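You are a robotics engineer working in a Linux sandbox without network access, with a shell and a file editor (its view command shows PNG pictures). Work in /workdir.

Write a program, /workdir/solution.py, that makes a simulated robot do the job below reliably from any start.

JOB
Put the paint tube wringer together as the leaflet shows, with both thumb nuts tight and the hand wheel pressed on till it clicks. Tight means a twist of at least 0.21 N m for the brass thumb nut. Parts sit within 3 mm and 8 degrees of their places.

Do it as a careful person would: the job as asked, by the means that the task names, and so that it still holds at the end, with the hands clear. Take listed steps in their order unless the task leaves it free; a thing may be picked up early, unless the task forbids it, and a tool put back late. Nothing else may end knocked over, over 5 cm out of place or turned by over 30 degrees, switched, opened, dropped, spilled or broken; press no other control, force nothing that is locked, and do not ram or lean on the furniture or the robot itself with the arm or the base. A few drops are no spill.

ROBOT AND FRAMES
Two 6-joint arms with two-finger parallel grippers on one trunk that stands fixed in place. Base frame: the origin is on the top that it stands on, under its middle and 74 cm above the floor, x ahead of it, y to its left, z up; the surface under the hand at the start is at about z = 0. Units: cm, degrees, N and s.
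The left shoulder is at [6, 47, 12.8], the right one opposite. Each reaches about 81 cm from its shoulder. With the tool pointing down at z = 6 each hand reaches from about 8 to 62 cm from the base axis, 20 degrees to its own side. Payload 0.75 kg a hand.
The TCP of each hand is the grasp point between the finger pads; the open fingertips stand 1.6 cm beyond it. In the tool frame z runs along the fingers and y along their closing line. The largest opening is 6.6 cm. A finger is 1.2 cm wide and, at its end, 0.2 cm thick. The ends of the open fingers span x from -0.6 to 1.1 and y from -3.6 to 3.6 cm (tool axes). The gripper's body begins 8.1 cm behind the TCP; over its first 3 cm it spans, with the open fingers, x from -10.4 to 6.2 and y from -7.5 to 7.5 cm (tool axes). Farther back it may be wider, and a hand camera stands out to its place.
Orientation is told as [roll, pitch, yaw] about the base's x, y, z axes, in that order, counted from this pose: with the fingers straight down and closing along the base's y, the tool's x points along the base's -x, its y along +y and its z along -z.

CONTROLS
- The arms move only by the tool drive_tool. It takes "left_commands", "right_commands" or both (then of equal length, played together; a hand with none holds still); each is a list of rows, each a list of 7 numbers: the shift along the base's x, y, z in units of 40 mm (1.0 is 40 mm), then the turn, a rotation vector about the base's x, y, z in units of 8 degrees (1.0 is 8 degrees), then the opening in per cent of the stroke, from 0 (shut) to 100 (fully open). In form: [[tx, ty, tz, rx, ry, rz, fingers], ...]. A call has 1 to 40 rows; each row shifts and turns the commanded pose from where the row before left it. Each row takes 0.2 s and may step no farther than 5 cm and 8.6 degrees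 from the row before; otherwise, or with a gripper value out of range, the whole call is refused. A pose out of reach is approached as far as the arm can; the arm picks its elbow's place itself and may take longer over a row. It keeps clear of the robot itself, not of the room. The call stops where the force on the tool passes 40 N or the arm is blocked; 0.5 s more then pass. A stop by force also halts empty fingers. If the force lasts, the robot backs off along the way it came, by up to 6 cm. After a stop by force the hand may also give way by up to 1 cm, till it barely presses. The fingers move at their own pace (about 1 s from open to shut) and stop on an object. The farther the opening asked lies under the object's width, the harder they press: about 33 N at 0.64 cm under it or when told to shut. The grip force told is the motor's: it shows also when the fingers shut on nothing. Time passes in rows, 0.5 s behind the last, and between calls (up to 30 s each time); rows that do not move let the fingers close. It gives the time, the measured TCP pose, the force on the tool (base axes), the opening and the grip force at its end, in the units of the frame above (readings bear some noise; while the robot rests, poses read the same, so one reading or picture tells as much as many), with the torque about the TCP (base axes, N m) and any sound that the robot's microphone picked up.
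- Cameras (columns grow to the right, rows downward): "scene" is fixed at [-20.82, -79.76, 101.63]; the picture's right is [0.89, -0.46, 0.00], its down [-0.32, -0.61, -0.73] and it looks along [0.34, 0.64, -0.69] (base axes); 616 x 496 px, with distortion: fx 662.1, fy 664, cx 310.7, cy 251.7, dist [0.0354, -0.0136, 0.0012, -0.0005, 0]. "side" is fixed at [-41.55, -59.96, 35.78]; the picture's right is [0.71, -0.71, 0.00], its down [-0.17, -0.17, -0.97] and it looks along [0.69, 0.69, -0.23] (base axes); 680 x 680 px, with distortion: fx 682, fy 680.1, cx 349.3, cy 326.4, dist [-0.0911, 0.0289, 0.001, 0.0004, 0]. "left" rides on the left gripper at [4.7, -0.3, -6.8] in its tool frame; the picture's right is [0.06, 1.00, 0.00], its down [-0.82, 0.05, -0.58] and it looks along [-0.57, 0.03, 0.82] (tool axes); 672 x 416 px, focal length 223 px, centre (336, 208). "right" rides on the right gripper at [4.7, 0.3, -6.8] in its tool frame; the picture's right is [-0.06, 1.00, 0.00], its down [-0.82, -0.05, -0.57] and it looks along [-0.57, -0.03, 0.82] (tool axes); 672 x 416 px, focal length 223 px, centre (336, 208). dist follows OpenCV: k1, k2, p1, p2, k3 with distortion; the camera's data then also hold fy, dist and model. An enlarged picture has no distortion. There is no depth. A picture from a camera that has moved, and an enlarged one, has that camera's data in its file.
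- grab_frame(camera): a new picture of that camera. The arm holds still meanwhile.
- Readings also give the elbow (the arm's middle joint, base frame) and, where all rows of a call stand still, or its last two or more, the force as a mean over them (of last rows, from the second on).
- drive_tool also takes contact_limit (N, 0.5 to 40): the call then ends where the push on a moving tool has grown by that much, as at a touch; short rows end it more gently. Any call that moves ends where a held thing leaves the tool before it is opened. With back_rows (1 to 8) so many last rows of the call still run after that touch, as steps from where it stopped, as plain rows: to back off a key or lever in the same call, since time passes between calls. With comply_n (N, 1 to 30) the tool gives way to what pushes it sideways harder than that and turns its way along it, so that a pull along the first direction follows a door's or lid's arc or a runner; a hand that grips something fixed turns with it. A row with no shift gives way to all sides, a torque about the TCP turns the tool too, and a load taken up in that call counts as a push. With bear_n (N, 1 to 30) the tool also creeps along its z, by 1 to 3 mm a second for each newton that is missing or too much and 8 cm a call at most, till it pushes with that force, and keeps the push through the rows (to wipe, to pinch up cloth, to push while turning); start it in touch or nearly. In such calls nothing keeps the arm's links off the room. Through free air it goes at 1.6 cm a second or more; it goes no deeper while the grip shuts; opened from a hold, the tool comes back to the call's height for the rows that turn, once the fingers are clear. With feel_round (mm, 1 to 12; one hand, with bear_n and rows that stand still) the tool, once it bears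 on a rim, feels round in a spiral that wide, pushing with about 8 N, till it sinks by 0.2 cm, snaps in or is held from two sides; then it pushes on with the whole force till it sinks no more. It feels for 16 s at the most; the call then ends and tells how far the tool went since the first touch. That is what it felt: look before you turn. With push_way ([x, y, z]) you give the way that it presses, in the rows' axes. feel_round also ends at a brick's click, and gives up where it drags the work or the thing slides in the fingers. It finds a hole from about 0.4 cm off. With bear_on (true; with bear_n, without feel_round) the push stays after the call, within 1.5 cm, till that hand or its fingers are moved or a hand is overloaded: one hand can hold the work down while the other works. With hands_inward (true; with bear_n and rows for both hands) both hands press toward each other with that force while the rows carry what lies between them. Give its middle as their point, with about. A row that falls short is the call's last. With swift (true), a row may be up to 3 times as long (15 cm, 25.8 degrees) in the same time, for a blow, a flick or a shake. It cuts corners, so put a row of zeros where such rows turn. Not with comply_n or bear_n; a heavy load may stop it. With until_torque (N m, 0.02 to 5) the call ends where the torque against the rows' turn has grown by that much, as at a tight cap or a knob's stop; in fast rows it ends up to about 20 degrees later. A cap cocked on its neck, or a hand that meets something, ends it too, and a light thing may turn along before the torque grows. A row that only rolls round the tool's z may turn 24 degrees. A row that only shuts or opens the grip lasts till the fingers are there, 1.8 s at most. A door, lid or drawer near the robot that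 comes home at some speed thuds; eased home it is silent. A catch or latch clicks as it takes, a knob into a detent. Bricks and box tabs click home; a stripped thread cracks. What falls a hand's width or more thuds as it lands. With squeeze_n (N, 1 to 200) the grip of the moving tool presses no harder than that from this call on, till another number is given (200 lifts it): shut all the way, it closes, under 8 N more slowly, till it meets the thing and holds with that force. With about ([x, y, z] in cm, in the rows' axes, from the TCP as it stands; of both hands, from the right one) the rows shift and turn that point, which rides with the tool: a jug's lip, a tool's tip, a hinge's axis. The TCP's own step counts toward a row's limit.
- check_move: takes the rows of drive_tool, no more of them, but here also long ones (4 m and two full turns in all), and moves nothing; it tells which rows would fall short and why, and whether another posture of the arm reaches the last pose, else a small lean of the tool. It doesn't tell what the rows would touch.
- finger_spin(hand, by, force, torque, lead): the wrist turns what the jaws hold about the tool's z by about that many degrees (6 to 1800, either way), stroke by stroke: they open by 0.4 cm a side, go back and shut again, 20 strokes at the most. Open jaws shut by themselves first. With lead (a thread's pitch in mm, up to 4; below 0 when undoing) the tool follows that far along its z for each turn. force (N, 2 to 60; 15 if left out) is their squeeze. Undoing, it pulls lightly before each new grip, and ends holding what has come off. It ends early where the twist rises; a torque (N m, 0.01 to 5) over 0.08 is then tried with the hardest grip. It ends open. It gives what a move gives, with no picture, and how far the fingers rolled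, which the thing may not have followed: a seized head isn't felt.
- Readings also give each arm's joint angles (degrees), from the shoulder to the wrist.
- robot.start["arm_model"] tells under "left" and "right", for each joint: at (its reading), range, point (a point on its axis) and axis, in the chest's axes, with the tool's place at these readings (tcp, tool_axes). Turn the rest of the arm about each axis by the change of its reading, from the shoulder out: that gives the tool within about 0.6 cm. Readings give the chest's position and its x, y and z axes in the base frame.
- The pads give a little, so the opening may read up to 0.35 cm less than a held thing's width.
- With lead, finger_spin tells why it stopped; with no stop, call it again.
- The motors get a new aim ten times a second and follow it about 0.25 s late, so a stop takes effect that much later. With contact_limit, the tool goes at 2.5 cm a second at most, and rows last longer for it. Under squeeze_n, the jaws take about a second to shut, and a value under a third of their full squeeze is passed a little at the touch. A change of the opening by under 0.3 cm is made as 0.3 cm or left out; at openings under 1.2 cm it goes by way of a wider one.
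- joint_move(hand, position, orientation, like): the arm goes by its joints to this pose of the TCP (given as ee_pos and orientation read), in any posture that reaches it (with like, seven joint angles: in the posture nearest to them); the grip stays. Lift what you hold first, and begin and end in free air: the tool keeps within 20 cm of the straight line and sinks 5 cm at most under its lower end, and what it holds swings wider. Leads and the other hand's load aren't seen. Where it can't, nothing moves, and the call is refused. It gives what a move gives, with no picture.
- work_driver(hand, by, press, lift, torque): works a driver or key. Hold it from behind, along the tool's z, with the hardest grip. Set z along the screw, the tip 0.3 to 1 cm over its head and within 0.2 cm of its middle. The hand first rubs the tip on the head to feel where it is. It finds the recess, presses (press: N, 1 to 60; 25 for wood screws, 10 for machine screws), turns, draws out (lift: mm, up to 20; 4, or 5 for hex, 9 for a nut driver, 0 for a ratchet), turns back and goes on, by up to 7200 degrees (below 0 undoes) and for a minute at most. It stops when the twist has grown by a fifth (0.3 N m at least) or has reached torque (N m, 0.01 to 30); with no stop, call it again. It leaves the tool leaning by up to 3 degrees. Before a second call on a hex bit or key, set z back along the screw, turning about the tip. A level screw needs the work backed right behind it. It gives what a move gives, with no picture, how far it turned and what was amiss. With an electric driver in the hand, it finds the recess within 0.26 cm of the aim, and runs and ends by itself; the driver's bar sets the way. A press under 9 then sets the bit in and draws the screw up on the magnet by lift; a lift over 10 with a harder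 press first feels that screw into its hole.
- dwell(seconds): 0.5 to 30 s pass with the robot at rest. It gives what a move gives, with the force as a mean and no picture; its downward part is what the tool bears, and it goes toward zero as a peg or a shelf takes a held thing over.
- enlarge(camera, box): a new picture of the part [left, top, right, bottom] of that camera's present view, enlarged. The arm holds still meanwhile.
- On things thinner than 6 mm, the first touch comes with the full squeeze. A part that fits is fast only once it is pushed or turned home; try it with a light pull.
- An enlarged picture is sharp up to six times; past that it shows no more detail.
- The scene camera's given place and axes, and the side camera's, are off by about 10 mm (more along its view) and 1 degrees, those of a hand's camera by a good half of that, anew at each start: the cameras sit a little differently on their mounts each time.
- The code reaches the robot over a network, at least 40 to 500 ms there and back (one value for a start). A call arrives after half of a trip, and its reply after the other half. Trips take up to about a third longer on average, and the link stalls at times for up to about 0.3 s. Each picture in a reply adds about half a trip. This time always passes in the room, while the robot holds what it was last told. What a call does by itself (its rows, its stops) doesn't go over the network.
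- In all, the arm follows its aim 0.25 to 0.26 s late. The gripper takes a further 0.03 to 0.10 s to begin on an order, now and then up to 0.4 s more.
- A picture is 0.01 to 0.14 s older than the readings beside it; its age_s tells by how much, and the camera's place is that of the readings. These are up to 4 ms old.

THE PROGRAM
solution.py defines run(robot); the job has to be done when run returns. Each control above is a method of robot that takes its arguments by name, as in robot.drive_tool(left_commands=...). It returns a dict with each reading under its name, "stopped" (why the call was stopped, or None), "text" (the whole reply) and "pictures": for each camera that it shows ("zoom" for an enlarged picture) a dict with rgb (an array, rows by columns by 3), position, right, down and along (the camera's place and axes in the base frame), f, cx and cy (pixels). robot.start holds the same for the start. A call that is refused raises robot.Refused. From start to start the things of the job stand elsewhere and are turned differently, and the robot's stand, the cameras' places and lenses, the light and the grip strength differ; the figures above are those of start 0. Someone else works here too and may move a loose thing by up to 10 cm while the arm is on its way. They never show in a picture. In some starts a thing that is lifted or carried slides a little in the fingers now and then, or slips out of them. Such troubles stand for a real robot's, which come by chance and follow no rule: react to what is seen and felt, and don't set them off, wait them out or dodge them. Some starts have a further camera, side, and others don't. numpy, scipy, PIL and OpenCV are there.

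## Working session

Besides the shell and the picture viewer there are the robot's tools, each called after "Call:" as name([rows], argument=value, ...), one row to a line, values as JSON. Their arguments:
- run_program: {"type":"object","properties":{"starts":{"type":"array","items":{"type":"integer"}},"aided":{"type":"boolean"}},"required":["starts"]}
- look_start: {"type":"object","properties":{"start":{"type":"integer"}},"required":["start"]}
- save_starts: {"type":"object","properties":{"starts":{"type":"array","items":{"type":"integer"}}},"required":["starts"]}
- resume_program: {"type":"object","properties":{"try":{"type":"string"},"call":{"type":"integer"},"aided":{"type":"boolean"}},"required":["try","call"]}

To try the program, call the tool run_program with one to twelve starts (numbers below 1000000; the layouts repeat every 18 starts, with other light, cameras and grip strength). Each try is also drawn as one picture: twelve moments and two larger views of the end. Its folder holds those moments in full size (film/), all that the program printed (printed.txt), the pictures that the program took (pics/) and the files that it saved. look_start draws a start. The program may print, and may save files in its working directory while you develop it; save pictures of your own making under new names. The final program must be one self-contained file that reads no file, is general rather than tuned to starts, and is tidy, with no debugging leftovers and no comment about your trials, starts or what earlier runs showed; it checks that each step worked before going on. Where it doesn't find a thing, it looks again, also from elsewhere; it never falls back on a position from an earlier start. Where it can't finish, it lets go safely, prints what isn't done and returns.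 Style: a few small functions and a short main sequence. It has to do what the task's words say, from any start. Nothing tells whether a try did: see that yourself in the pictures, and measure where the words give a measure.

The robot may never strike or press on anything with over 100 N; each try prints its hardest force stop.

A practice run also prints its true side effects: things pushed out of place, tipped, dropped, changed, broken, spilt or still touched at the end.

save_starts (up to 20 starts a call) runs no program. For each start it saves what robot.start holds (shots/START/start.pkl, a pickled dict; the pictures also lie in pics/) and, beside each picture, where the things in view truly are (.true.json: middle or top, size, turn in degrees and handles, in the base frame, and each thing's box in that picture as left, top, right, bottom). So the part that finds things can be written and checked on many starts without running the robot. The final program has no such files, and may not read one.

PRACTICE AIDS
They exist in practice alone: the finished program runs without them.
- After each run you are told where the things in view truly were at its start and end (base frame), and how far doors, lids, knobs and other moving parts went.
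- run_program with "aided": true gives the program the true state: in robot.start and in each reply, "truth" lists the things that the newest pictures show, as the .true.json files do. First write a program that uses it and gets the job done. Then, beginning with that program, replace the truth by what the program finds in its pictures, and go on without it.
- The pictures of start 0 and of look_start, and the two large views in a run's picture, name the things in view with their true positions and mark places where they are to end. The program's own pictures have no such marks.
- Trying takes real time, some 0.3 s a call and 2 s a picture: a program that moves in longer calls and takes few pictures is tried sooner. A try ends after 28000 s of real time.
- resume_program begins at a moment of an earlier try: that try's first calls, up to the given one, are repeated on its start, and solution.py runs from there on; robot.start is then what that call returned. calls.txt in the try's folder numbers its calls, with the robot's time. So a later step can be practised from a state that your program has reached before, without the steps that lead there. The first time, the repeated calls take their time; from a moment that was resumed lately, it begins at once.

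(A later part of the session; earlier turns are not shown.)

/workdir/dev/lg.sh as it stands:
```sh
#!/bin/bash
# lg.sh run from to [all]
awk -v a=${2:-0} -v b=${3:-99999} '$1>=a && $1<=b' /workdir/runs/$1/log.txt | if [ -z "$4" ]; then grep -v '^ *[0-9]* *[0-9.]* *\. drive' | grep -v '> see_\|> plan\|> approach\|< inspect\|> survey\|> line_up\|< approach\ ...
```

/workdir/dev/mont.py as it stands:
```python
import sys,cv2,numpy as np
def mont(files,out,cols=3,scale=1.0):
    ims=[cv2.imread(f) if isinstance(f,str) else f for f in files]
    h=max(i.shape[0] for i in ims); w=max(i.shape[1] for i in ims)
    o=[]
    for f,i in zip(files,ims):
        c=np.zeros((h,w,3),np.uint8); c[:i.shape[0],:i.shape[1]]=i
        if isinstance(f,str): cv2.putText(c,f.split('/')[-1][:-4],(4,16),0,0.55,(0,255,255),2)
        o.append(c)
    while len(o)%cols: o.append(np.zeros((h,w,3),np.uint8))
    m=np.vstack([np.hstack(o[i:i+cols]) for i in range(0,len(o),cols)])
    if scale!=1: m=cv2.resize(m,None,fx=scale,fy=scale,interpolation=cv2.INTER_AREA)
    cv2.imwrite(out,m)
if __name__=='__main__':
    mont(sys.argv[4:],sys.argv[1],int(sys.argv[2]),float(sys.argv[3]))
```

```bash
cd /workdir/dev; ./lg.sh 044_start57 85 135 | grep -v '> inspect\|> way_to' | cut -c1-190 | head -50; echo; ./lg.sh 044_start54 200 260 | grep -v '> inspect\|> way_to' | cut -c1-190 | head -50
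```

```text
 89 269.1 DROPPED steel roller [27.01 11.39 19. ]
 89 269.1 CHECKPOINT get steel roller real 866 cpu 152
 89 269.1 > fetch steel roller
 92 272.9 see STEEL 0.75 [32.74 17.13 1.56] rot [-1.4 1.8 87.9] true [33.3, 17.3, 1.9] yaw -92.0 tilt 90 #44 up [-0.03 0. 1. ] OK [0.63 0.75]
 92 272.9 < survey None cpu 7.6
 92 272.9 > rake steel roller
 92 272.9 < way_to_rake (left,[29.09 19.24 2.8 ],[ 4.76 -2.75 0. ]) cpu 2.2
 94 288.6 see STEEL 0.00 [32.62 16.63 1.63] rot [ 0.1 -0. -10.3] true [33.3, 17.3, 1.9] yaw -92.0 tilt 90 #45 up [0. 0. 1.] no [0. 0. 0. 0.]
 94 288.6 < rake None cpu 2.8
 98 297.5 see STEEL 0.25 [30.86 9.92 2.3 ] rot [ 2.1 -1. -0.8] true [33.3, 17.3, 1.9] yaw -92.0 tilt 90 #46 up [0.02 0.04 1. ] no [0.25 0.25]
 99 297.5 see STEEL 0.41 [30.25 15.48 2.57] rot [-0.3 -0.3 93.3] true [33.3, 17.3, 1.9] yaw -92.0 tilt 90 #47 up [ 0. -0.01 1. ] no [0.41 0.41]
 100 297.5 see STEEL 0.21 [19.79 11.67 2.79] rot [-6.8 5.3 94.1] true [33.3, 17.3, 1.9] yaw -92.0 tilt 90 #48 up [-0.13 -0.01 0.99] no [0.16 0.21]
 103 315.0 see STEEL 0.24 [24.09 -6.05 2.19] rot [ 0.7 0.5 72.9] true [33.3, 17.3, 1.9] yaw -92.0 tilt 90 #49 up [0. 0.01 1. ] no [0.24 0.23]
 106 329.4 see STEEL 0.63 [32.83 17.17 1.76] rot [ 0.3 0.2 88. ] true [33.3, 17.3, 1.9] yaw -92.0 tilt 90 #50 up [0. 0.01 1. ] OK [0.63 0.63]
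 106 329.4 < survey None cpu 35.0
 106 329.4 > rake steel roller
 106 329.4 < way_to_rake (left,[29.17 19.28 2.8 ],[ 4.76 -2.75 0. ]) cpu 3.2
 108 348.3 see STEEL 0.00 [33.01 17.31 1.73] rot [ 0.3 0. 21. ] true [33.3, 17.3, 1.9] yaw -92.0 tilt 90 #51 up [0. 0.01 1. ] no [0. 0. 0. 0.]
 108 348.3 < rake None cpu 4.2
 112 357.4 see STEEL 0.27 [23.89 -6.33 2.58] rot [ 5.1 3.2 89.5] true [33.3, 17.3, 1.9] yaw -92.0 tilt 90 #52 up [0.02 0.09 1. ] no [0.26 0.27]
 113 357.4 see STEEL 0.14 [33.29 4.8 2.5 ] rot [-1.9 -5.9 46.9] true [33.3, 17.3, 1.9] yaw -92.0 tilt 90 #53 up [ 0.08 -0.07 0.99] no [0.13 0.14]
 117 374.4 see STEEL 0.73 [32.85 17.08 1.74] rot [-0.1 -0.2 88.2] true [33.3, 17.3, 1.9] yaw -92.0 tilt 90 #54 up [ 0. -0. 1.] OK [0.73 0.73]
 117 374.4 < survey None cpu 18.4
 117 374.4 > rake steel roller
 117 374.4 < way_to_rake (left,[29.2 19.19 2.8 ],[ 4.76 -2.75 0. ]) cpu 2.3
 119 389.8 see STEEL 0.00 [32.83 17.3 1.89] rot [ 0.2 -0.2 3.5] true [33.3, 17.3, 1.9] yaw -92.0 tilt 90 #55 up [0. 0. 1.] no [0. 0. 0. 0.]
 119 389.8 < rake None cpu 3.2
 123 399.0 see STEEL 0.24 [14.89 4.69 1.56] rot [-1.3 -0. 0.7] true [33.3, 17.3, 1.9] yaw -92.0 tilt 90 #56 up [ 0. -0.02 1. ] no [0.24 0.23]
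 124 399.0 see STEEL 0.22 [16.54 4.44 2.2 ] rot [2.2 5.5 0.1] true [33.3, 17.3, 1.9] yaw -92.0 tilt 90 #57 up [-0.1 0.04 0.99] no [0.21 0.22]
 125 399.0 see STEEL 0.25 [14.86 4.67 1.59] rot [-3.3 7.4 3.2] true [33.3, 17.3, 1.9] yaw -92.0 tilt 90 #58 up [-0.13 -0.05 0.99] no [0.23 0.25]
 129 420.5 see STEEL 0.73 [32.83 17.35 1.68] rot [ 0.1 0.2 88. ] true [33.3, 17.3, 1.9] yaw -92.0 tilt 90 #59 up [-0. 0. 1.] OK [0.73 0.72]
 129 420.5 < survey None cpu 24.7
 129 420.5 > rake steel roller
 129 420.5 < way_to_rake (left,[29.18 19.46 2.8 ],[ 4.76 -2.75 0. ]) cpu 2.7
 131 437.0 see STEEL 0.00 [32.85 17.1 1.75] rot [ 0.9 0.2 -3.9] true [33.3, 17.3, 1.9] yaw -92.0 tilt 90 #60 up [-0. 0.02 1. ] no [0. 0. 0. 0.]
 131 437.0 < rake None cpu 3.6
 135 446.0 see STEEL 0.53 [32.86 16.72 1.62] rot [ 0.1 0.1 89.3] true [33.3, 17.3, 1.9] yaw -92.0 tilt 90 #61 up [-0. 0. 1.] OK [0.53 0.55]
 135 446.0 < survey None cpu 10.0
 135 446.0 > rake steel roller
 135 446.0 < way_to_rake (left,[29.22 18.82 2.8 ],[ 4.76 -2.75 0. ]) cpu 3.3

 200 530.7 see WHEEL 0.53 [ 47.23 -21.06 5.82] rot [35.7 46.4 79.2] true [47.1, -21.1, 5.9] yaw 150.0 tilt 53 #67
 200 530.7 see WHEEL 0.53 [ 47.23 -21.06 5.82] rot [35.7 46.4 79.2] true [47.1, -21.1, 5.9] yaw 150.0 tilt 53 #68
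 200 530.7 see WHEEL 0.53 [ 47.23 -21.06 5.82] rot [35.6 46.4 79.1] true [47.1, -21.1, 5.9] yaw 150.0 tilt 53 #69
 200 530.7 < see_held 0.02 cpu 2.1
 206 541.9 DROPPED hand wheel [ 43.76 -15.42 19. ]
 206 541.9 CHECKPOINT get hand wheel real 1377 cpu 219
 206 541.9 > fetch hand wheel
 212 560.1 see WHEEL 0.24 [47.33 -7.49 2.38] rot [43.2 44.2 84.9] true [54.0, -18.4, 1.5] yaw 9.0 tilt 180 #70 up [0.01 0.83 0.56] no [0.07 0.18 0.07 0.07 0.24 0.21]
 213 560.1 see WHEEL 0.22 [47.4 -8.82 2.29] rot [45.3 43. 86.6] true [54.0, -18.4, 1.5] yaw 9.0 tilt 180 #71 up [0.06 0.83 0.56] no [0.03 0.15 0.07 0.04 0.22 0.22]
 216 576.9 see WHEEL 0.74 [ 54.04 -18.01 0.23] rot [ 0.2 -0.2 24.9] true [54.0, -18.4, 1.5] yaw 9.0 tilt 180 #72 up [0. 0. 1.] OK [0.74 0.31 0.65 0.74 0.37 0.33]
 216 576.9 < survey None cpu 32.6
 216 576.9 < plan (right,grip(w4.7 z[ 0.18 -0.68 -0.71] p[-0.2 0.75 1.58] True),[ 54.04 -18.01 1.51],None) cpu 0.2
 218 597.2 see WHEEL 0.73 [ 54.13 -18.41 -0.04] rot [ 0.2 -0.3 24.7] true [54.0, -18.4, 1.5] yaw 9.0 tilt 180 #73 up [0.01 0. 1. ] OK [0.29 0.19 0.61 0.73 0.33 0.35 0.38 0.73]
 218 597.2 < plan (right,grip(w4.7 z[ 0.18 -0.68 -0.71] p[-0.2 0.75 1.58] True),[ 54.13 -18.41 1.51],None) cpu 0.2
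 220 602.0 see WHEEL 0.73 [ 54.1 -18.42 -0.06] rot [ 0.2 -0.3 24.6] true [54.0, -18.4, 1.5] yaw 9.0 tilt 180 #74 up [0.01 0. 1. ] OK [0.26 0.21 0.61 0.73 0.33 0.36 0.4 0.73]
 220 602.0 < plan (right,grip(w4.7 z[ 0.18 -0.68 -0.71] p[-0.2 0.75 1.58] True),[ 54.1 -18.42 1.51],None) cpu 0.2
 222 607.2 see WHEEL 0.75 [ 54.1 -18.43 -0.07] rot [ 0. -0.2 24.8] true [54.0, -18.4, 1.5] yaw 9.0 tilt 180 #75 up [ 0. -0. 1.] OK [0.27 0.2 0.62 0.75 0.31 0.41 0.42 0.75]
 222 607.2 < plan (right,grip(w4.7 z[ 0.18 -0.68 -0.71] p[-0.2 0.75 1.58] True),[ 54.1 -18.43 1.5 ],None) cpu 0.2
 224 612.9 see WHEEL 0.75 [ 54.12 -18.4 -0.09] rot [ 0.1 -0.3 24.7] true [54.0, -18.4, 1.5] yaw 9.0 tilt 180 #76 up [0. 0. 1.] OK [0.29 0.19 0.63 0.75 0.33 0.44 0.41 0.75]
 224 612.9 < plan (right,grip(w4.7 z[ 0.18 -0.68 -0.71] p[-0.2 0.75 1.58] True),[ 54.12 -18.4 1.51],None) cpu 0.2
 226 618.1 see WHEEL 0.75 [ 54.12 -18.43 -0.06] rot [ 0.1 -0.3 24.6] true [54.0, -18.4, 1.5] yaw 9.0 tilt 180 #77 up [ 0.01 -0. 1. ] OK [0.31 0.2 0.62 0.75 0.3 0.37 0.44 0.75]
 226 618.1 < plan (right,grip(w4.7 z[ 0.18 -0.68 -0.71] p[-0.2 0.75 1.58] True),[ 54.12 -18.43 1.51],None) cpu 0.1
 228 622.6 see WHEEL 0.74 [ 54.1 -18.44 -0.05] rot [ 0. -0.3 24.5] true [54.0, -18.4, 1.5] yaw 9.0 tilt 180 #78 up [ 0.01 -0. 1. ] OK [0.27 0.19 0.62 0.74 0.31 0.4 0.42 0.74]
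 228 622.6 < plan (right,grip(w4.7 z[ 0.18 -0.68 -0.71] p[-0.2 0.75 1.58] True),[ 54.1 -18.44 1.51],None) cpu 0.2
 230 627.6 see WHEEL 0.74 [ 54.11 -18.4 -0.05] rot [ 0.1 -0.3 24.6] true [54.0, -18.4, 1.5] yaw 9.0 tilt 180 #79 up [0.01 0. 1. ] OK [0.25 0.19 0.62 0.74 0.3 0.43 0.43 0.74]
 230 627.6 < plan (right,grip(w4.7 z[ 0.18 -0.68 -0.71] p[-0.2 0.75 1.58] True),[ 54.11 -18.4 1.51],None) cpu 0.2
 232 632.7 see WHEEL 0.74 [ 54.11 -18.42 -0.05] rot [ 0. -0.3 24.6] true [54.0, -18.4, 1.5] yaw 9.0 tilt 180 #80 up [ 0.01 -0. 1. ] OK [0.3 0.2 0.62 0.74 0.29 0.4 0.4 0.73]
 232 632.7 ! approach it keeps lying elsewhere
 232 632.7 ! fetch it keeps lying elsewhere
 236 642.1 CHECKPOINT get hand wheel real 1688 cpu 281
 236 642.1 > fetch hand wheel
 236 642.1 < plan (right,grip(w4.7 z[ 0.18 -0.68 -0.71] p[-0.2 0.75 1.58] True),[ 54.11 -18.42 1.51],None) cpu 0.2
 238 645.7 see WHEEL 0.74 [ 54.11 -18.42 -0.05] rot [ 0.1 -0.2 24.5] true [54.0, -18.4, 1.5] yaw 9.0 tilt 180 #81 up [0. 0. 1.] OK [0.74 0.22 0.62 0.74 0.36 0.4 0.37 0.74]
 238 645.7 < plan (right,grip(w4.7 z[ 0.18 -0.68 -0.71] p[-0.2 0.75 1.58] True),[ 54.11 -18.42 1.5 ],None) cpu 0.2
 240 650.7 see WHEEL 0.73 [ 54.01 -18.42 -0.03] rot [ 0.1 -0.2 24.7] true [54.0, -18.4, 1.5] yaw 9.0 tilt 180 #82 up [0. 0. 1.] OK [0.31 0.21 0.61 0.73 0.33 0.4 0.38 0.73]
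 240 650.7 < plan (right,grip(w4.7 z[ 0.18 -0.68 -0.71] p[-0.2 0.75 1.58] True),[ 54.01 -18.42 1.5 ],None) cpu 0.2
 242 656.1 see WHEEL 0.75 [ 54.13 -18.43 -0.07] rot [ 0.1 -0.2 24.8] true [54.0, -18.4, 1.5] yaw 9.0 tilt 180 #83 up [0. 0. 1.] OK [0.29 0.2 0.63 0.75 0.33 0.35 0.39 0.75]
 242 656.1 < plan (right,grip(w4.7 z[ 0.18 -0.68 -0.71] p[-0.2 0.75 1.58] True),[ 54.13 -18.43 1.5 ],None) cpu 0.2
 244 661.4 see WHEEL 0.73 [ 54.11 -18.41 -0.06] rot [-0. -0.3 24.8] true [54.0, -18.4, 1.5] yaw 9.0 tilt 180 #84 up [ 0. -0. 1.] OK [0.3 0.2 0.61 0.73 0.33 0.38 0.41 0.73]
 244 661.4 < plan (right,grip(w4.7 z[ 0.18 -0.68 -0.71] p[-0.2 0.75 1.58] True),[ 54.11 -18.41 1.5 ],None) cpu 0.2
 246 667.0 see WHEEL 0.75 [ 54.12 -18.41 -0.06] rot [ 0. -0.3 24.7] true [54.0, -18.4, 1.5] yaw 9.0 tilt 180 #85 up [ 0.01 -0. 1. ] OK [0.27 0.2 0.63 0.75 0.31 0.35 0.39 0.75]
 246 667.0 < plan (right,grip(w4.7 z[ 0.18 -0.68 -0.71] p[-0.2 0.75 1.58] True),[ 54.12 -18.41 1.51],None) cpu 0.1
 248 672.0 see WHEEL 0.75 [ 54.12 -18.42 -0.06] rot [ 0.1 -0.3 24.6] true [54.0, -18.4, 1.5] yaw 9.0 tilt 180 #86 up [0.01 0. 1. ] OK [0.27 0.18 0.63 0.75 0.31 0.37 0.43 0.75]
 248 672.0 < plan (right,grip(w4.7 z[ 0.18 -0.68 -0.71] p[-0.2 0.75 1.58] True),[ 54.12 -18.42 1.51],None) cpu 0.1
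 250 676.5 see WHEEL 0.75 [ 54.11 -18.42 -0.07] rot [ 0.1 -0.3 24.7] true [54.0, -18.4, 1.5] yaw 9.0 tilt 180 #87 up [0. 0. 1.] OK [0.26 0.19 0.63 0.75 0.3 0.37 0.41 0.75]
 250 676.5 < plan (right,grip(w4.7 z[ 0.18 -0.68 -0.71] p[-0.2 0.75 1.58] True),[ 54.11 -18.42 1.5 ],None) cpu 0.2
 252 681.8 see WHEEL 0.74 [ 54.1 -18.4 -0.07] rot [ 0.1 -0.3 24.8] true [54.0, -18.4, 1.5] yaw 9.0 tilt 180 #88 up [0. 0. 1.] OK [0.28 0.2 0.62 0.74 0.32 0.38 0.42 0.74]
 252 681.8 ! approach it keeps lying elsewhere
 252 681.8 ! fetch it keeps lying elsewhere
 256 691.6 CHECKPOINT get brass roller real 1849 cpu 312
```

```bash
cd /workdir/dev; ./lg.sh 044_start65 225 325 | grep -v '> inspect\|> way_to' | cut -c1-190 | head -70; echo; ./lg.sh 044_start67 80 160 | grep -v '> inspect\|> way_to' | cut -c1-190 | head -60
```

```text
 227 748.9 see NUT 0.73 [11.12 0.11 4.63] rot [ 0.1 0.3 90.9] true [11.8, 0.0, 4.7] yaw -66.0 tilt 0 #74
 227 748.9 < see_held 0.03 cpu 0.2
 233 760.8 DROPPED thumb nut [25.34 10.64 19. ]
 233 760.8 CHECKPOINT get thumb nut real 1995 cpu 329
 233 760.8 > fetch thumb nut
 236 764.5 see NUT 0.39 [32.02 25.17 1.86] rot [55.3 86.1 87.6] true [24.4, 14.4, 2.7] yaw -61.0 tilt 0 #75 up [0. 1. 0.02] no [0.28 0.39 0.28 0.29 0.32 0.29]
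 237 764.5 see NUT 0.31 [32.12 25.62 1.96] rot [ -2.2 31. 126.5] true [24.4, 14.4, 2.7] yaw -61.0 tilt 0 #76 up [-0.21 0.37 0.91] no [0.28 0.3 0.26 0.28 0.31 0.31]
 240 779.4 see NUT 0.24 [ 7.8 -16.03 1.53] rot [ 20.9 -118.3 -114.6] true [23.1, 6.5, 2.7] yaw 40.0 tilt 0 #77 up [ 0. 1. -0.03] no [0.17 0.24 0.17 0.18 0.22 0.22]
 243 788.8 see NUT 0.37 [ 8.03 -15.82 1.34] rot [64. 79.9 77.1] true [23.1, 6.5, 2.7] yaw 40.0 tilt 0 #78 up [-0. 1. -0.03] no [0.26 0.37 0.26 0.27 0.35 0.31]
 244 788.8 see NUT 0.19 [22.58 0.14 1.72] rot [ 24.9 66.5 111.5] true [23.1, 6.5, 2.7] yaw 40.0 tilt 0 #79 up [-0.11 0.85 0.52] no [0. 0. 0. 0.1 0.13 0.19]
 245 788.8 see NUT 0.17 [ 31.71 -23.5 1.46] rot [84.9 37.6 37.1] true [23.1, 6.5, 2.7] yaw 40.0 tilt 0 #80 up [ 0. 1. -0.01] no [0. 0.17 0. 0. 0. 0. ]
 248 802.8 see NUT 0.39 [ 7.75 -15.31 2.11] rot [ 48. -39.1 -68.3] true [23.1, 6.5, 2.7] yaw 40.0 tilt 0 #81 up [0.02 0.85 0.53] no [0.25 0.28 0.29 0.27 0.27 0.39]
 252 817.8 see NUT 0.22 [43.49 1.22 2.24] rot [ 75.3 -59.1 -59. ] true [23.1, 6.5, 2.7] yaw 40.0 tilt 0 #82 up [-0. 1. -0.] no [0.04 0.22 0.05 0.06 0.06 0.06]
 256 835.8 see NUT 0.35 [28.8 -0.26 2.07] rot [77.3 55. 55. ] true [23.1, 6.5, 2.7] yaw 40.0 tilt 0 #83 up [-0. 1. -0.] no [0.17 0.35 0.15 0.16 0.22 0.23]
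 257 835.8 see NUT 0.25 [40.62 26.03 2.11] rot [89.7 -3.5 -3.6] true [24.4, 14.4, 2.7] yaw -61.0 tilt 0 #84 up [-0. 1. 0.01] no [0.1 0.25 0.11 0.1 0.09 0.14]
 258 835.8 see NUT 0.35 [35.45 26.55 1.95] rot [57.2 88.8 85.2] true [24.4, 14.4, 2.7] yaw -61.0 tilt 0 #85 up [-0. 1. -0.04] no [0.08 0.35 0.09 0.08 0.12 0.13]
 262 861.0 see NUT 0.38 [36.36 8.28 2.2 ] rot [ 54.2 -89.2 -88.8] true [23.1, 6.5, 2.7] yaw 40.0 tilt 0 #86 up [ 0. 1. -0.] no [0. 0.38 0. 0. 0. 0.25]
 263 861.0 see NUT 0.27 [-0.52 7.74 1.34] rot [ 1.4 75.8 155.6] true [23.1, 6.5, 2.7] yaw 40.0 tilt 0 #87 up [-0.04 0.79 0.62] no [0.12 0.26 0.12 0.11 0.12 0.27]
 264 861.0 see NUT 0.31 [ 20.7 -21.52 2.2 ] rot [67.4 67.1 69.7] true [23.1, 6.5, 2.7] yaw 40.0 tilt 0 #88 up [-0.01 1. 0.04] no [0.13 0.31 0.13 0.12 0.14 0.17]
 268 886.2 see NUT 0.30 [30.95 23.67 1.99] rot [89.6 -0.6 -0.6] true [24.4, 14.4, 2.7] yaw -61.0 tilt 0 #89 up [0. 1. 0.01] no [0.21 0.3 0.15 0.21 0.22 0.26]
 269 886.2 see NUT 0.24 [21.08 23.34 1.84] rot [ 72.7 -72.9 -67.1] true [24.4, 14.4, 2.7] yaw -61.0 tilt 0 #90 up [-0. 1. -0.08] no [0.08 0.24 0.08 0.07 0.07 0.08]
 270 886.2 see NUT 0.35 [20.96 11.39 2.75] rot [66.7 67.3 71.2] true [24.4, 14.4, 2.7] yaw -61.0 tilt 0 #91 up [0. 1. 0.06] no [0.18 0.35 0.17 0.18 0.19 0.27]
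 274 912.1 see NUT 0.45 [34.12 17.4 2.12] rot [ 43.5 61.5 103.5] true [24.4, 14.4, 2.7] yaw -61.0 tilt 0 #92 up [0.07 0.9 0.44] no [0.25 0.38 0.26 0.28 0.3 0.45]
 275 912.1 see NUT 0.19 [12.86 13.36 1.2 ] rot [48.5 95.9 94.2] true [24.4, 14.4, 2.7] yaw -61.0 tilt 0 #93 up [-0. 1. -0.02] no [0.09 0.19 0.05 0.11 0.16 0.16]
 276 912.1 see NUT 0.38 [39. 18.33 1.07] rot [ 21.6 -75.8 -131.6] true [24.4, 14.4, 2.7] yaw -61.0 tilt 0 #94 up [-0.01 0.87 0.5 ] no [0.28 0.22 0.25 0.28 0.29 0.38]
 280 940.5 see NUT 0.26 [ 39.59 -12.69 1.97] rot [52.6 8.7 30. ] true [23.1, 6.5, 2.7] yaw 40.0 tilt 0 #95 up [0.09 0.79 0.61] no [0.17 0. 0.13 0.17 0. 0.26]
 281 940.5 see NUT 0.24 [21.52 14.68 2.11] rot [60.8 81.7 81.1] true [24.4, 14.4, 2.7] yaw -61.0 tilt 0 #96 up [-0. 1. -0.01] no [0.1 0.24 0.1 0.11 0.13 0.19]
 282 940.5 see NUT 0.25 [-1.5 -5.34 1.3 ] rot [ 31.3 -106.1 -110.7] true [23.1, 6.5, 2.7] yaw 40.0 tilt 0 #97 up [-0. 1. 0.04] no [0.07 0.25 0.06 0.08 0.06 0.21]
 286 965.8 see NUT 0.37 [ 8.07 -17.21 1.25] rot [ 13.3 -75.3 -153.3] true [23.1, 6.5, 2.7] yaw 40.0 tilt 0 #98 up [-0.07 0.79 0.6 ] no [0.25 0.31 0.23 0.26 0.26 0.37]
 287 965.8 see NUT 0.31 [ 7.91 -16.98 1.02] rot [ -2.3 -79.8 -159.3] true [23.1, 6.5, 2.7] yaw 40.0 tilt 0 #99 up [0.04 0.8 0.6 ] no [0.24 0.29 0.21 0.25 0.26 0.31]
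 288 965.8 see NUT 0.26 [ 20.48 -20.25 1.4 ] rot [ 68.1 -68.5 -70.5] true [23.1, 6.5, 2.7] yaw 40.0 tilt 0 #100 up [-0. 1. 0.03] no [0.06 0.26 0.06 0.05 0.06 0.06]
 291 986.6 see NUT 0.41 [32.63 25.3 1.8 ] rot [ 82.7 -51.1 -48.5] true [24.4, 14.4, 2.7] yaw -61.0 tilt 0 #101 up [-0. 1. -0.06] no [0.29 0.41 0.3 0.32 0.33 0.28]
 292 986.6 see NUT 0.34 [21.59 10.55 2.03] rot [70.1 68.9 68.4] true [23.1, 6.5, 2.7] yaw 40.0 tilt 0 #102 up [ 0. 1. -0.01] no [0. 0.34 0. 0. 0. 0.15]
 293 986.6 see NUT 0.27 [31.35 33.06 1.98] rot [89.9 8.2 8.1] true [24.4, 14.4, 2.7] yaw -61.0 tilt 0 #103 up [-0. 1. -0.] no [0.17 0.27 0.16 0.21 0.22 0.21]
 293 986.6 < survey None cpu 166.2
 293 986.6 ! approach it is not to be seen
 293 986.6 ! fetch it is not to be seen
 297 1008.7 CHECKPOINT get thumb nut real 2712 cpu 495
 297 1008.7 > fetch thumb nut
 300 1011.5 see NUT 0.22 [37.27 27.47 1.83] rot [60.9 6.3 12.1] true [24.4, 14.4, 2.7] yaw -61.0 tilt 0 #104 up [0.01 0.87 0.48] no [0.13 0.21 0.12 0.14 0.18 0.22]
 301 1011.5 see NUT 0.37 [31.19 25.55 1.81] rot [ 80.2 -51.5 -50.5] true [24.4, 14.4, 2.7] yaw -61.0 tilt 0 #105 up [-0. 1. -0.02] no [0.25 0.37 0.28 0.25 0.31 0.31]
 302 1011.5 see NUT 0.20 [40. 26.36 2.19] rot [90.4 12.1 11.9] true [24.4, 14.4, 2.7] yaw -61.0 tilt 0 #106 up [ 0. 1. -0.02] no [0.11 0.2 0.09 0.11 0.16 0.17]
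 305 1032.5 see NUT 0.30 [ 20.07 -14.96 1.52] rot [ 63.7 -63.4 -74.2] true [23.1, 6.5, 2.7] yaw 40.0 tilt 0 #107 up [-0.02 0.99 0.14] no [0.04 0.3 0.05 0.05 0.05 0.09]
 306 1032.5 see NUT 0.27 [ 20.02 -20.44 1.5 ] rot [ 62.8 -64. -73.6] true [23.1, 6.5, 2.7] yaw 40.0 tilt 0 #108 up [0. 0.99 0.14] no [0.04 0.27 0.05 0.04 0.04 0.09]
 307 1032.5 see NUT 0.28 [20.18 -2.81 1.44] rot [ 63.9 -63.9 -74.1] true [23.1, 6.5, 2.7] yaw 40.0 tilt 0 #109 up [-0.02 0.99 0.13] no [0.07 0.28 0.06 0.07 0.07 0.1 ]
 310 1053.8 see NUT 0.21 [41.86 -0.4 2. ] rot [ 16. -118.7 -119.4] true [23.1, 6.5, 2.7] yaw 40.0 tilt 0 #110 up [0. 1. 0.01] no [0.14 0.21 0.13 0.15 0. 0.2 ]
 311 1053.8 see NUT 0.38 [ 7.96 -15.81 1.3 ] rot [63.4 79.8 77.9] true [23.1, 6.5, 2.7] yaw 40.0 tilt 0 #111 up [-0. 1. -0.02] no [0.22 0.38 0.29 0.29 0.3 0.32]
 317 1088.3 see NUT 0.24 [43.46 1.2 2.23] rot [ 75. -58. -58.8] true [23.1, 6.5, 2.7] yaw 40.0 tilt 0 #112 up [-0. 1. 0.01] no [0.05 0.24 0.05 0.06 0.07 0.11]
 318 1088.3 see NUT 0.26 [ 33.57 -23.15 2.26] rot [51.3 22.4 43.1] true [23.1, 6.5, 2.7] yaw 40.0 tilt 0 #113 up [-0. 0.81 0.58] no [0.07 0.25 0.06 0.07 0.19 0.26]
 319 1088.3 END real 3002

 80 289.7 see WHEEL 0.23 [45.22 -3.75 1.81] rot [46.3 27.5 56.3] true [33.0, -4.8, 3.0] yaw 15.0 tilt 90 #42 up [-0.01 0.78 0.62] no [0.05 0.21 0.08 0.05 0.23 0.22]
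 81 289.7 see WHEEL 0.21 [ 45.44 -11.25 1.87] rot [42.5 29.2 70.9] true [33.0, -4.8, 3.0] yaw 15.0 tilt 90 #43 up [0.04 0.74 0.67] no [0.05 0.16 0.07 0.06 0.21 0.21]
 84 311.0 see WHEEL 0.61 [32.79 -5.12 3.22] rot [ 26.7 -124.3 -126.3] true [33.0, -4.8, 3.0] yaw 15.0 tilt 90 #44 up [-0.2 0.98 -0.01] OK [0.34 0.61 0.32 0.38 0.34 0.39]
 84 311.0 < survey None cpu 40.0
 84 311.0 > rake hand wheel
 84 311.0 < way_to_rake (right,[32.79 -5.12 7.76],[-3.46 -2. 0. ]) cpu 3.4
 86 331.8 see WHEEL 0.59 [33.08 -4.84 2.84] rot [ 27.6 -122.1 -125. ] true [33.0, -4.8, 3.0] yaw 15.0 tilt 90 #45 up [-0.18 0.98 -0. ] OK [0.23 0.58 0.27 0.59 0.22 0.29 0.36 0.59]
 86 331.8 < way_to_rake (right,[33.08 -4.84 7.4 ],[-3.46 -2. 0. ]) cpu 3.0
 88 340.1 see WHEEL 0.63 [33.08 -4.88 2.84] rot [ 24.5 -121.3 -123.5] true [33.0, -4.8, 3.0] yaw 15.0 tilt 90 #46 up [-0.13 0.99 0. ] OK [0.25 0.57 0.24 0.59 0.22 0.34 0.35 0.63]
 90 347.9 bear 2 32.86505182696213 -5.060747595499744 7.315195815344929 -> 32.88309986200358 -5.041918471965839 6.973932787851105 F [1.75, 2.22, 4.08] 
 93 358.9 see WHEEL 0.36 [32.28 -5.24 2.69] rot [38. 40.2 95. ] true [32.4, -4.6, 3.0] yaw 17.0 tilt 90 #47 up [0.06 0.75 0.66] no [0.13 0.32 0.1 0. 0.13 0.36 0.33 0. ]
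 93 358.9 < rake None cpu 16.4
 97 370.1 see WHEEL 0.40 [32.4 -4.12 3.08] rot [ 36.4 -119.6 -122.7] true [32.4, -4.6, 3.0] yaw 17.0 tilt 90 #48 up [-0.23 0.97 -0.02] no [0.33 0.4 0.3 0.36 0.32 0.31]
 98 370.1 see WHEEL 0.41 [32.28 -3.93 3.34] rot [-31.6 122.4 126.3] true [32.4, -4.6, 3.0] yaw 17.0 tilt 90 #49 up [-0.27 0.96 -0. ] no [0.32 0.41 0.31 0.36 0.33 0.31]
 99 370.1 see WHEEL 0.30 [32.95 -4.58 1.44] rot [ 13.2 -47.9 -121.9] true [32.4, -4.6, 3.0] yaw 17.0 tilt 90 #50 up [0.12 0.64 0.76] no [0.14 0.3 0.21 0.15 0.3 0.3 ]
 103 396.7 see WHEEL 0.32 [39.46 3.74 2.66] rot [64.2 74.4 51. ] true [32.4, -4.6, 3.0] yaw 17.0 tilt 90 #51 up [-0.27 0.96 -0.07] no [0.21 0.32 0.2 0.24 0.2 0.21]
 104 396.7 see WHEEL 0.31 [38.21 1.06 3.13] rot [ 81.2 -50.3 -74. ] true [32.4, -4.6, 3.0] yaw 17.0 tilt 90 #52 up [-0.27 0.96 0.05] no [0. 0.31 0. 0. 0.28 0.2 ]
 105 396.7 see WHEEL 0.30 [38.03 3.69 2.95] rot [ 85.9 -50.4 -70.1] true [32.4, -4.6, 3.0] yaw 17.0 tilt 90 #53 up [-0.27 0.96 -0.02] no [0.19 0.3 0.26 0.2 0.24 0.23]
 109 419.5 see WHEEL 0.43 [32.64 -4.13 3.46] rot [ 37.7 -119.1 -124.4] true [32.4, -4.6, 3.0] yaw 17.0 tilt 90 #54 up [-0.26 0.97 -0. ] no [0.32 0.43 0.27 0.32 0.36 0.35]
 110 419.5 see WHEEL 0.44 [32.62 -4.22 3.38] rot [ 38.2 -119.3 -124.6] true [32.4, -4.6, 3.0] yaw 17.0 tilt 90 #55 up [-0.27 0.96 -0. ] no [0.32 0.44 0.3 0.3 0.36 0.35]
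 111 419.5 see WHEEL 0.42 [32.66 -4.07 3.54] rot [ 37.7 -119.2 -124.4] true [32.4, -4.6, 3.0] yaw 17.0 tilt 90 #56 up [-0.26 0.97 -0. ] no [0.25 0.42 0.23 0.3 0.34 0.41]
 115 448.6 see WHEEL 0.40 [32.32 -4.51 2.33] rot [-35.9 124.1 125.1] true [32.4, -4.6, 3.0] yaw 17.0 tilt 90 #57 up [-0.28 0.96 -0.03] no [0.26 0.4 0.22 0.27 0.31 0.29]
 116 448.6 see WHEEL 0.37 [32.29 -4.62 2.57] rot [ 37. -122.9 -123.5] true [32.4, -4.6, 3.0] yaw 17.0 tilt 90 #58 up [-0.26 0.96 -0.04] no [0.23 0.37 0.25 0.26 0.31 0.3 ]
 120 471.8 see WHEEL 0.38 [32.3 -3.86 3.14] rot [-28.1 120.9 125.6] true [32.4, -4.6, 3.0] yaw 17.0 tilt 90 #59 up [-0.27 0.96 0.01] no [0.28 0.38 0.26 0.27 0.35 0.34]
 121 471.8 see WHEEL 0.38 [32.86 -4.39 1.55] rot [ -0.5 -58.3 -121.8] true [32.4, -4.6, 3.0] yaw 17.0 tilt 90 #60 up [0.31 0.66 0.68] no [0.35 0.35 0.28 0.35 0.36 0.38]
 122 471.8 see WHEEL 0.27 [31.97 -5.08 2.38] rot [45.9 9.3 36.7] true [32.4, -4.6, 3.0] yaw 17.0 tilt 90 #61 up [0.1 0.71 0.69] no [0.19 0.2 0.16 0.2 0.21 0.27]
 126 498.5 see WHEEL 0.44 [32.41 -4.79 3. ] rot [ 36.1 -120.8 -126.7] true [32.4, -4.6, 3.0] yaw 17.0 tilt 90 #62 up [-0.27 0.96 0.01] no [0.18 0.44 0.22 0.21 0.28 0.3 ]
 127 498.5 see WHEEL 0.43 [32.41 -4.79 3.04] rot [ 35.8 -120.7 -126.5] true [32.4, -4.6, 3.0] yaw 17.0 tilt 90 #63 up [-0.27 0.96 0. ] no [0.19 0.43 0.21 0.24 0.3 0.31]
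 128 498.5 see WHEEL 0.34 [30.34 14.1 2.94] rot [63.1 73.1 50.9] true [32.4, -4.6, 3.0] yaw 17.0 tilt 90 #64 up [-0.28 0.96 -0.04] no [0. 0.34 0. 0. 0.3 0.3 ]
 132 525.3 see WHEEL 0.41 [32.41 -4.14 3.36] rot [ 35.5 -122.4 -126. ] true [32.4, -4.6, 3.0] yaw 17.0 tilt 90 #65 up [-0.27 0.96 -0.01] no [0.28 0.41 0.26 0.3 0.29 0.29]
 133 525.3 see WHEEL 0.40 [32.45 -4.23 3.2 ] rot [ 35.2 -122.5 -126.6] true [32.4, -4.6, 3.0] yaw 17.0 tilt 90 #66 up [-0.27 0.96 -0.01] no [0.26 0.4 0.19 0.29 0.28 0.26]
 134 525.3 see WHEEL 0.39 [32.38 -4.11 3.55] rot [ 34.5 -123.3 -125.6] true [32.4, -4.6, 3.0] yaw 17.0 tilt 90 #67 up [-0.26 0.96 -0.02] no [0.26 0.39 0.25 0.28 0.28 0.3 ]
 138 554.2 see WHEEL 0.35 [ 23.55 -11.13 2.66] rot [64.1 72.8 51.7] true [32.4, -4.6, 3.0] yaw 17.0 tilt 90 #68 up [-0.25 0.97 -0.04] no [0. 0.35 0.29 0. 0.31 0.29]
 139 554.2 see WHEEL 0.39 [ 22.15 -12.66 2.79] rot [63.5 73.2 51.5] true [32.4, -4.6, 3.0] yaw 17.0 tilt 90 #69 up [-0.26 0.96 -0.04] no [0.29 0.39 0.33 0.25 0.32 0.32]
 140 554.2 see WHEEL 0.32 [ 47.37 -16.79 1.48] rot [ 7. 3.1 -5.3] true [32.4, -4.6, 3.0] yaw 17.0 tilt 90 #70 up [-0.06 0.12 0.99] no [0.28 0.25 0. 0.32 0.26 0.27]
 143 575.0 see WHEEL 0.23 [31.6 28.01 2.25] rot [50.9 33.9 78.5] true [32.4, -4.6, 3.0] yaw 17.0 tilt 90 #71 up [0.13 0.82 0.56] no [0.08 0.17 0.08 0.08 0.22 0.23]
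 144 575.0 see WHEEL 0.20 [15.03 9.53 2.79] rot [ 41.5 -114.9 -123.4] true [32.4, -4.6, 3.0] yaw 17.0 tilt 90 #72 up [-0.27 0.96 0.01] no [0.16 0.2 0.13 0.16 0.19 0.18]
 147 594.2 see WHEEL 0.29 [44.63 22.1 2.08] rot [51.5 -1.3 -3.1] true [32.4, -4.6, 3.0] yaw 17.0 tilt 90 #73 up [-0. 0.78 0.62] no [0.13 0.19 0.19 0.13 0.29 0.26]
 150 611.9 see WHEEL 0.37 [32.13 -4.65 2.58] rot [ 39.7 -117. -125.7] true [32.4, -4.6, 3.0] yaw 17.0 tilt 90 #74 up [-0.28 0.96 0.02] no [0.25 0.37 0.22 0.27 0.33 0.32]
 151 611.9 see WHEEL 0.31 [-1.77 6.27 1.52] rot [ 37.7 -44.2 -92.7] true [32.4, -4.6, 3.0] yaw 17.0 tilt 90 #75 up [-0.01 0.78 0.62] no [0.13 0.25 0.17 0.13 0.31 0.3 ]
 154 630.1 see WHEEL 0.38 [32.02 -3.31 1.63] rot [41.1 0.4 38.3] true [32.4, -4.6, 3.0] yaw 17.0 tilt 90 #76 up [0.22 0.61 0.76] no [0.2 0.33 0.33 0.2 0.33 0.38]
 155 630.1 see WHEEL 0.35 [29.88 -6.22 3.09] rot [57.3 76.4 59.6] true [32.4, -4.6, 3.0] yaw 17.0 tilt 90 #77 up [-0.25 0.97 0. ] no [0.28 0.35 0.35 0.3 0.33 0.33]
 156 630.1 see WHEEL 0.40 [31.71 -6.8 2.12] rot [-178.7 3.6 -3.8] true [32.4, -4.6, 3.0] yaw 17.0 tilt 90 #78 up [ 0.04 -0.02 -1. ] no [0.34 0.38 0.4 0.31 0.39 0.39]
 156 630.1 < survey None cpu 197.4
 156 630.1 ! approach it is not to be seen
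 156 630.1 ! fetch it is not to be seen
 160 650.0 CHECKPOINT get hand wheel real 2021 cpu 404
 160 650.0 > fetch hand wheel
```

```bash
cd /workdir/dev; cat ovs.py; python3 ovs.py 044 3 0.66 67:44 67:46 67:47 67:48 67:55 67:62
```

```text
# usage: ovs.py run cols scale start:id ...
import sys,glob,cv2
sys.path.insert(0,'/workdir/dev')
from mont import mont
run,cols,scale=sys.argv[1],int(sys.argv[2]),float(sys.argv[3]); fs=[]
for a in sys.argv[4:]:
    s,i=a.split(':'); fs+=glob.glob(f'/workdir/runs/{run}_start{s}/ov/*_{int(i):03d}.jpg')
mont([cv2.imread(f) for f in fs],'/workdir/v/a.png',cols,scale)
```

View /workdir/v/a.png

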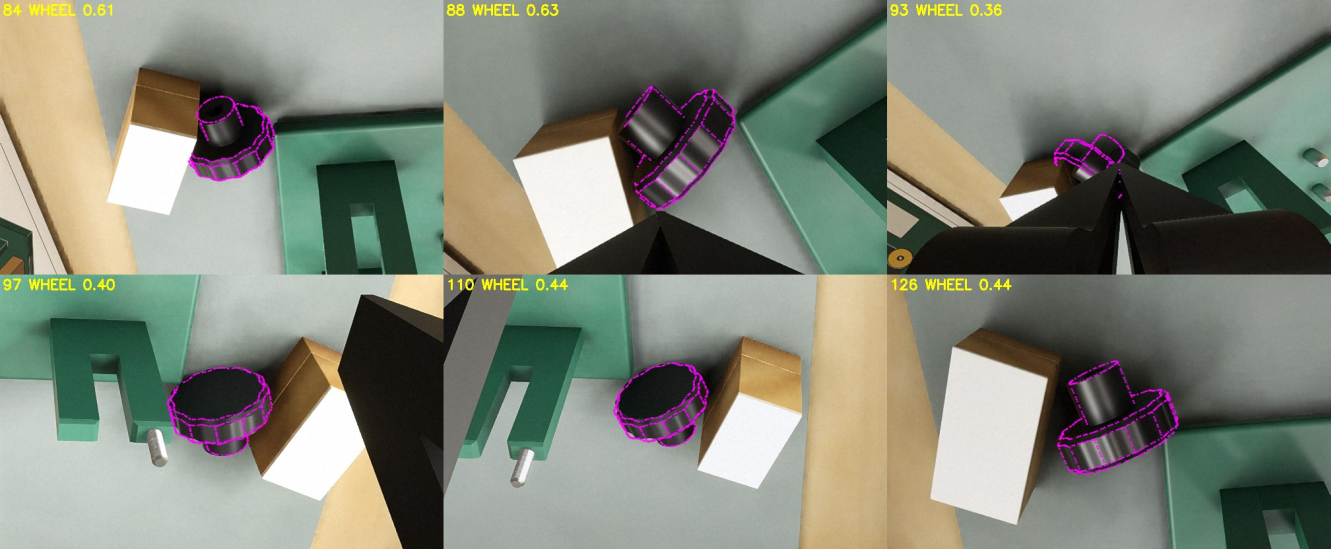

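```bash
cd /workdir/dev; cat ../runs/044_start66/printed.txt | head -30; ./lg.sh 044_start66 255 330 | grep -v '> inspect\|> way_to' | cut -c1-190 | head -70
```

```text
OK   thumb nut from [25.  0.] calls 68 85 [([24.4, -3.8, 5.1], 0), ([8.9, -12.6, 0.7], 0)]
OK   thumb nut from [26.  3.] calls 91 104 [([25.8, -0.4, 5.1], 0), ([8.9, -12.6, 0.7], 0)]
OK   brass roller from [28. 19.] calls 128 139 [([27.5, 19.1, 6.3], 82)]
OK   brass roller from [30. 14.] calls 145 178 [([5.7, 22.7, 5.4], 90)]
OK   steel roller from [32. 18.] calls 203 214 [([27.7, 22.2, 6.0], 90)]
OK   steel roller from [28. 20.] calls 220 255 [([14.2, -4.3, 4.5], 90)]
   281 red pressure block the fingers did not close on it
   301 red pressure block the fingers did not close on it
FAILED first red pressure block
   333 thumb nut the arm was stopped: stopped in row 10 (right hand): the arm was blocked (forearm on the other arm); the commanded pose is now the measured one
   354 thumb nut the fingers did not close on it
FAILED first thumb nut
 255 807.9 see STEEL 0.63 [13.98 -4.12 4.53] rot [ 1.9 -1.4 91.4] true [14.2, -4.3, 4.5] yaw -88.0 tilt 90 #79
 255 807.9 < see_held 0.03 cpu 0.3
 255 807.9 > put_aside left
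 256 812.8 bear 5 [-17.11 -13.02 -3.87] [ -0.4 0. -87.9] -> [-16.93 -13.46 1.78] [ -0.3 0. -86.9] F [-0.59, 0.77, -9.46] 
 258 825.8 bear 3 [-1.21 15.46 -0.63] [ -0.4 0. -87.7] -> [-1.26 15.36 -4.36] [ -0.6 0. -87.8] F [1.35, -1.28, 2.31] 
 261 828.8 see STEEL 0.49 [29.51 24.12 2.19] rot [ 2.5 5. 90.8] true [29.2, 24.3, 3.7] yaw -90.0 tilt 85 #80 up [-0.03 0.08 1. ] OK [0.43 0.49]
 261 828.8 < put_aside None cpu 2.1
 265 836.4 CHECKPOINT get red pressure block real 2145 cpu 355
 265 836.4 > fetch red pressure block
 265 836.4 < plan (left,grip(w1.75 z[ 0.5 0. -0.87] p[-0.6 0. 1.04] True),[ 6.95 -17.49 0.85],None) cpu 0.3
 267 842.6 see BLOCK 0.80 [ 6.62 -17.51 0.82] rot [ 0.3 1.2 133.5] true [7.2, -17.8, 0.7] yaw 45.0 tilt 0 #81 up [-0. 0.02 1. ] OK [0.8 0.33 0.53 0.8 ]
 267 842.6 > grasp left red pressure block grip(w1.75 z[ 0.5 0. -0.87] p[-0.6 0. 1.04] True) [ 6.62 -17.51 0.82]
 269 846.2 see BLOCK 0.80 [ 6.62 -17.51 0.83] rot [ -0.6 0.1 -46.3] true [7.2, -17.8, 0.7] yaw 45.0 tilt 0 #82
 279 856.1 nudge [-2.5 0.17 -1.04] -> [-2.51 0.04 -0.99] 10 calls
 281 858.4 ! grasp the fingers did not close on it
 281 858.4 ! fetch the fingers did not close on it
 285 864.3 CHECKPOINT get red pressure block real 2184 cpu 358
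 285 864.3 > fetch red pressure block
 285 864.3 < plan (left,grip(w1.75 z[ 0.5 0. -0.87] p[-0.6 0. 1.04] True),[ 6.62 -17.51 0.83],None) cpu 0.2
 287 867.6 see BLOCK 0.85 [ 6.63 -17.54 0.86] rot [ 0.1 0.6 133.8] true [7.2, -17.8, 0.7] yaw 45.0 tilt 0 #83 up [-0. 0.01 1. ] OK [0.85 0.35 0.55 0.84]
 287 867.6 > grasp left red pressure block grip(w1.75 z[ 0.5 0. -0.87] p[-0.6 0. 1.04] True) [ 6.63 -17.54 0.86]
 289 871.5 see BLOCK 0.84 [ 6.63 -17.51 0.83] rot [ -0.8 0.2 -46.4] true [7.2, -17.8, 0.7] yaw 45.0 tilt 0 #84
 299 881.3 nudge [-2.74 0.7 -1.38] -> [-2.75 0.56 -1.33] 10 calls
 301 883.6 ! grasp the fingers did not close on it
 301 883.6 ! fetch the fingers did not close on it
 305 889.3 CHECKPOINT get thumb nut real 2220 cpu 361
 305 889.3 > fetch thumb nut
 305 889.3 < plan (right,grip(w2.77 z[ 0. 0. -1.] p[0. 0. 1.25] True),[ 8.68 -12.43 0.71],[12. -4. 0.7]) cpu 3.2
 308 903.4 see NUT 0.11 [ 7.48 -10.62 1.39] rot [ 64.4 -72.2 -75.1] true [5.3, -7.7, 0.8] yaw -116.0 tilt 3 #85 up [0. 1. 0.04] no [0.05 0.11 0.03 0.04 0.04 0.05 0.08 0.04]
 309 903.4 see NUT 0.23 [13.44 -9.85 1.36] rot [ 47.4 -97.4 -95.3] true [4.8, -6.9, 0.7] yaw -112.0 tilt 0 #86 up [ 0. 1. -0.02] no [0.02 0.23 0.02 0.02 0.02 0.17]
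 313 916.3 see NUT 0.33 [37.29 25.12 0.71] rot [42.1 45.5 95.5] true [7.9, 9.9, 0.7] yaw -9.0 tilt 0 #87 up [0.07 0.81 0.58] no [0.17 0.25 0.24 0.21 0.26 0.33]
 314 916.3 see NUT 0.36 [49.56 27.38 1.53] rot [41. 42.7 73.8] true [7.9, 9.9, 0.7] yaw -9.0 tilt 0 #88 up [-0.09 0.81 0.58] no [0.17 0.24 0.16 0.21 0.28 0.36]
 317 930.5 see NUT 0.83 [ 4.57 -6.72 0.63] rot [-0. 0.2 1.3] true [4.8, -6.9, 0.7] yaw -112.0 tilt 0 #89 up [-0. -0. 1.] OK [0.83 0.26 0.44]
 317 930.5 < survey None cpu 14.7
 317 930.5 < plan (right,grip(w2.77 z[ 0. 0.5 -0.87] p[ 0. -0.65 1.33] False),[ 4.57 -6.72 0.7 ],[12. -4. 0.7]) cpu 3.4
 319 945.5 see NUT 0.77 [ 4.68 -6.56 0.79] rot [-0.2 -0.7 -0.2] true [4.8, -6.9, 0.7] yaw -112.0 tilt 0 #90 up [ 0.01 -0. 1. ] OK [0.77 0.26 0.41 0.77]
 319 945.5 > grasp right thumb nut grip(w2.77 z[ 0. 0.5 -0.87] p[ 0. -0.65 1.33] False) [ 4.68 -6.56 0.79]
 321 948.7 see NUT 0.80 [ 4.64 -6.56 0.74] rot [-0. 0.3 76.6] true [4.8, -6.9, 0.7] yaw -112.0 tilt 0 #91
 325 953.6 see NUT 0.63 [ 4.77 -6.25 4.94] rot [ 0.2 0.3 75.2] true [4.9, -6.6, 4.9] yaw -113.0 tilt 0 #92
 325 953.6 < see_held 0.04 cpu 0.2
 325 953.6 > set_down right [12. -4. 0.7]
 327 959.7 see NUT 0.58 [12.03 -4.09 3.35] rot [ 0.7 2.9 147.5] true [12.1, -4.3, 3.3] yaw -40.0 tilt 3 #93
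 327 959.7 < see_held 0.02 cpu 0.2
```

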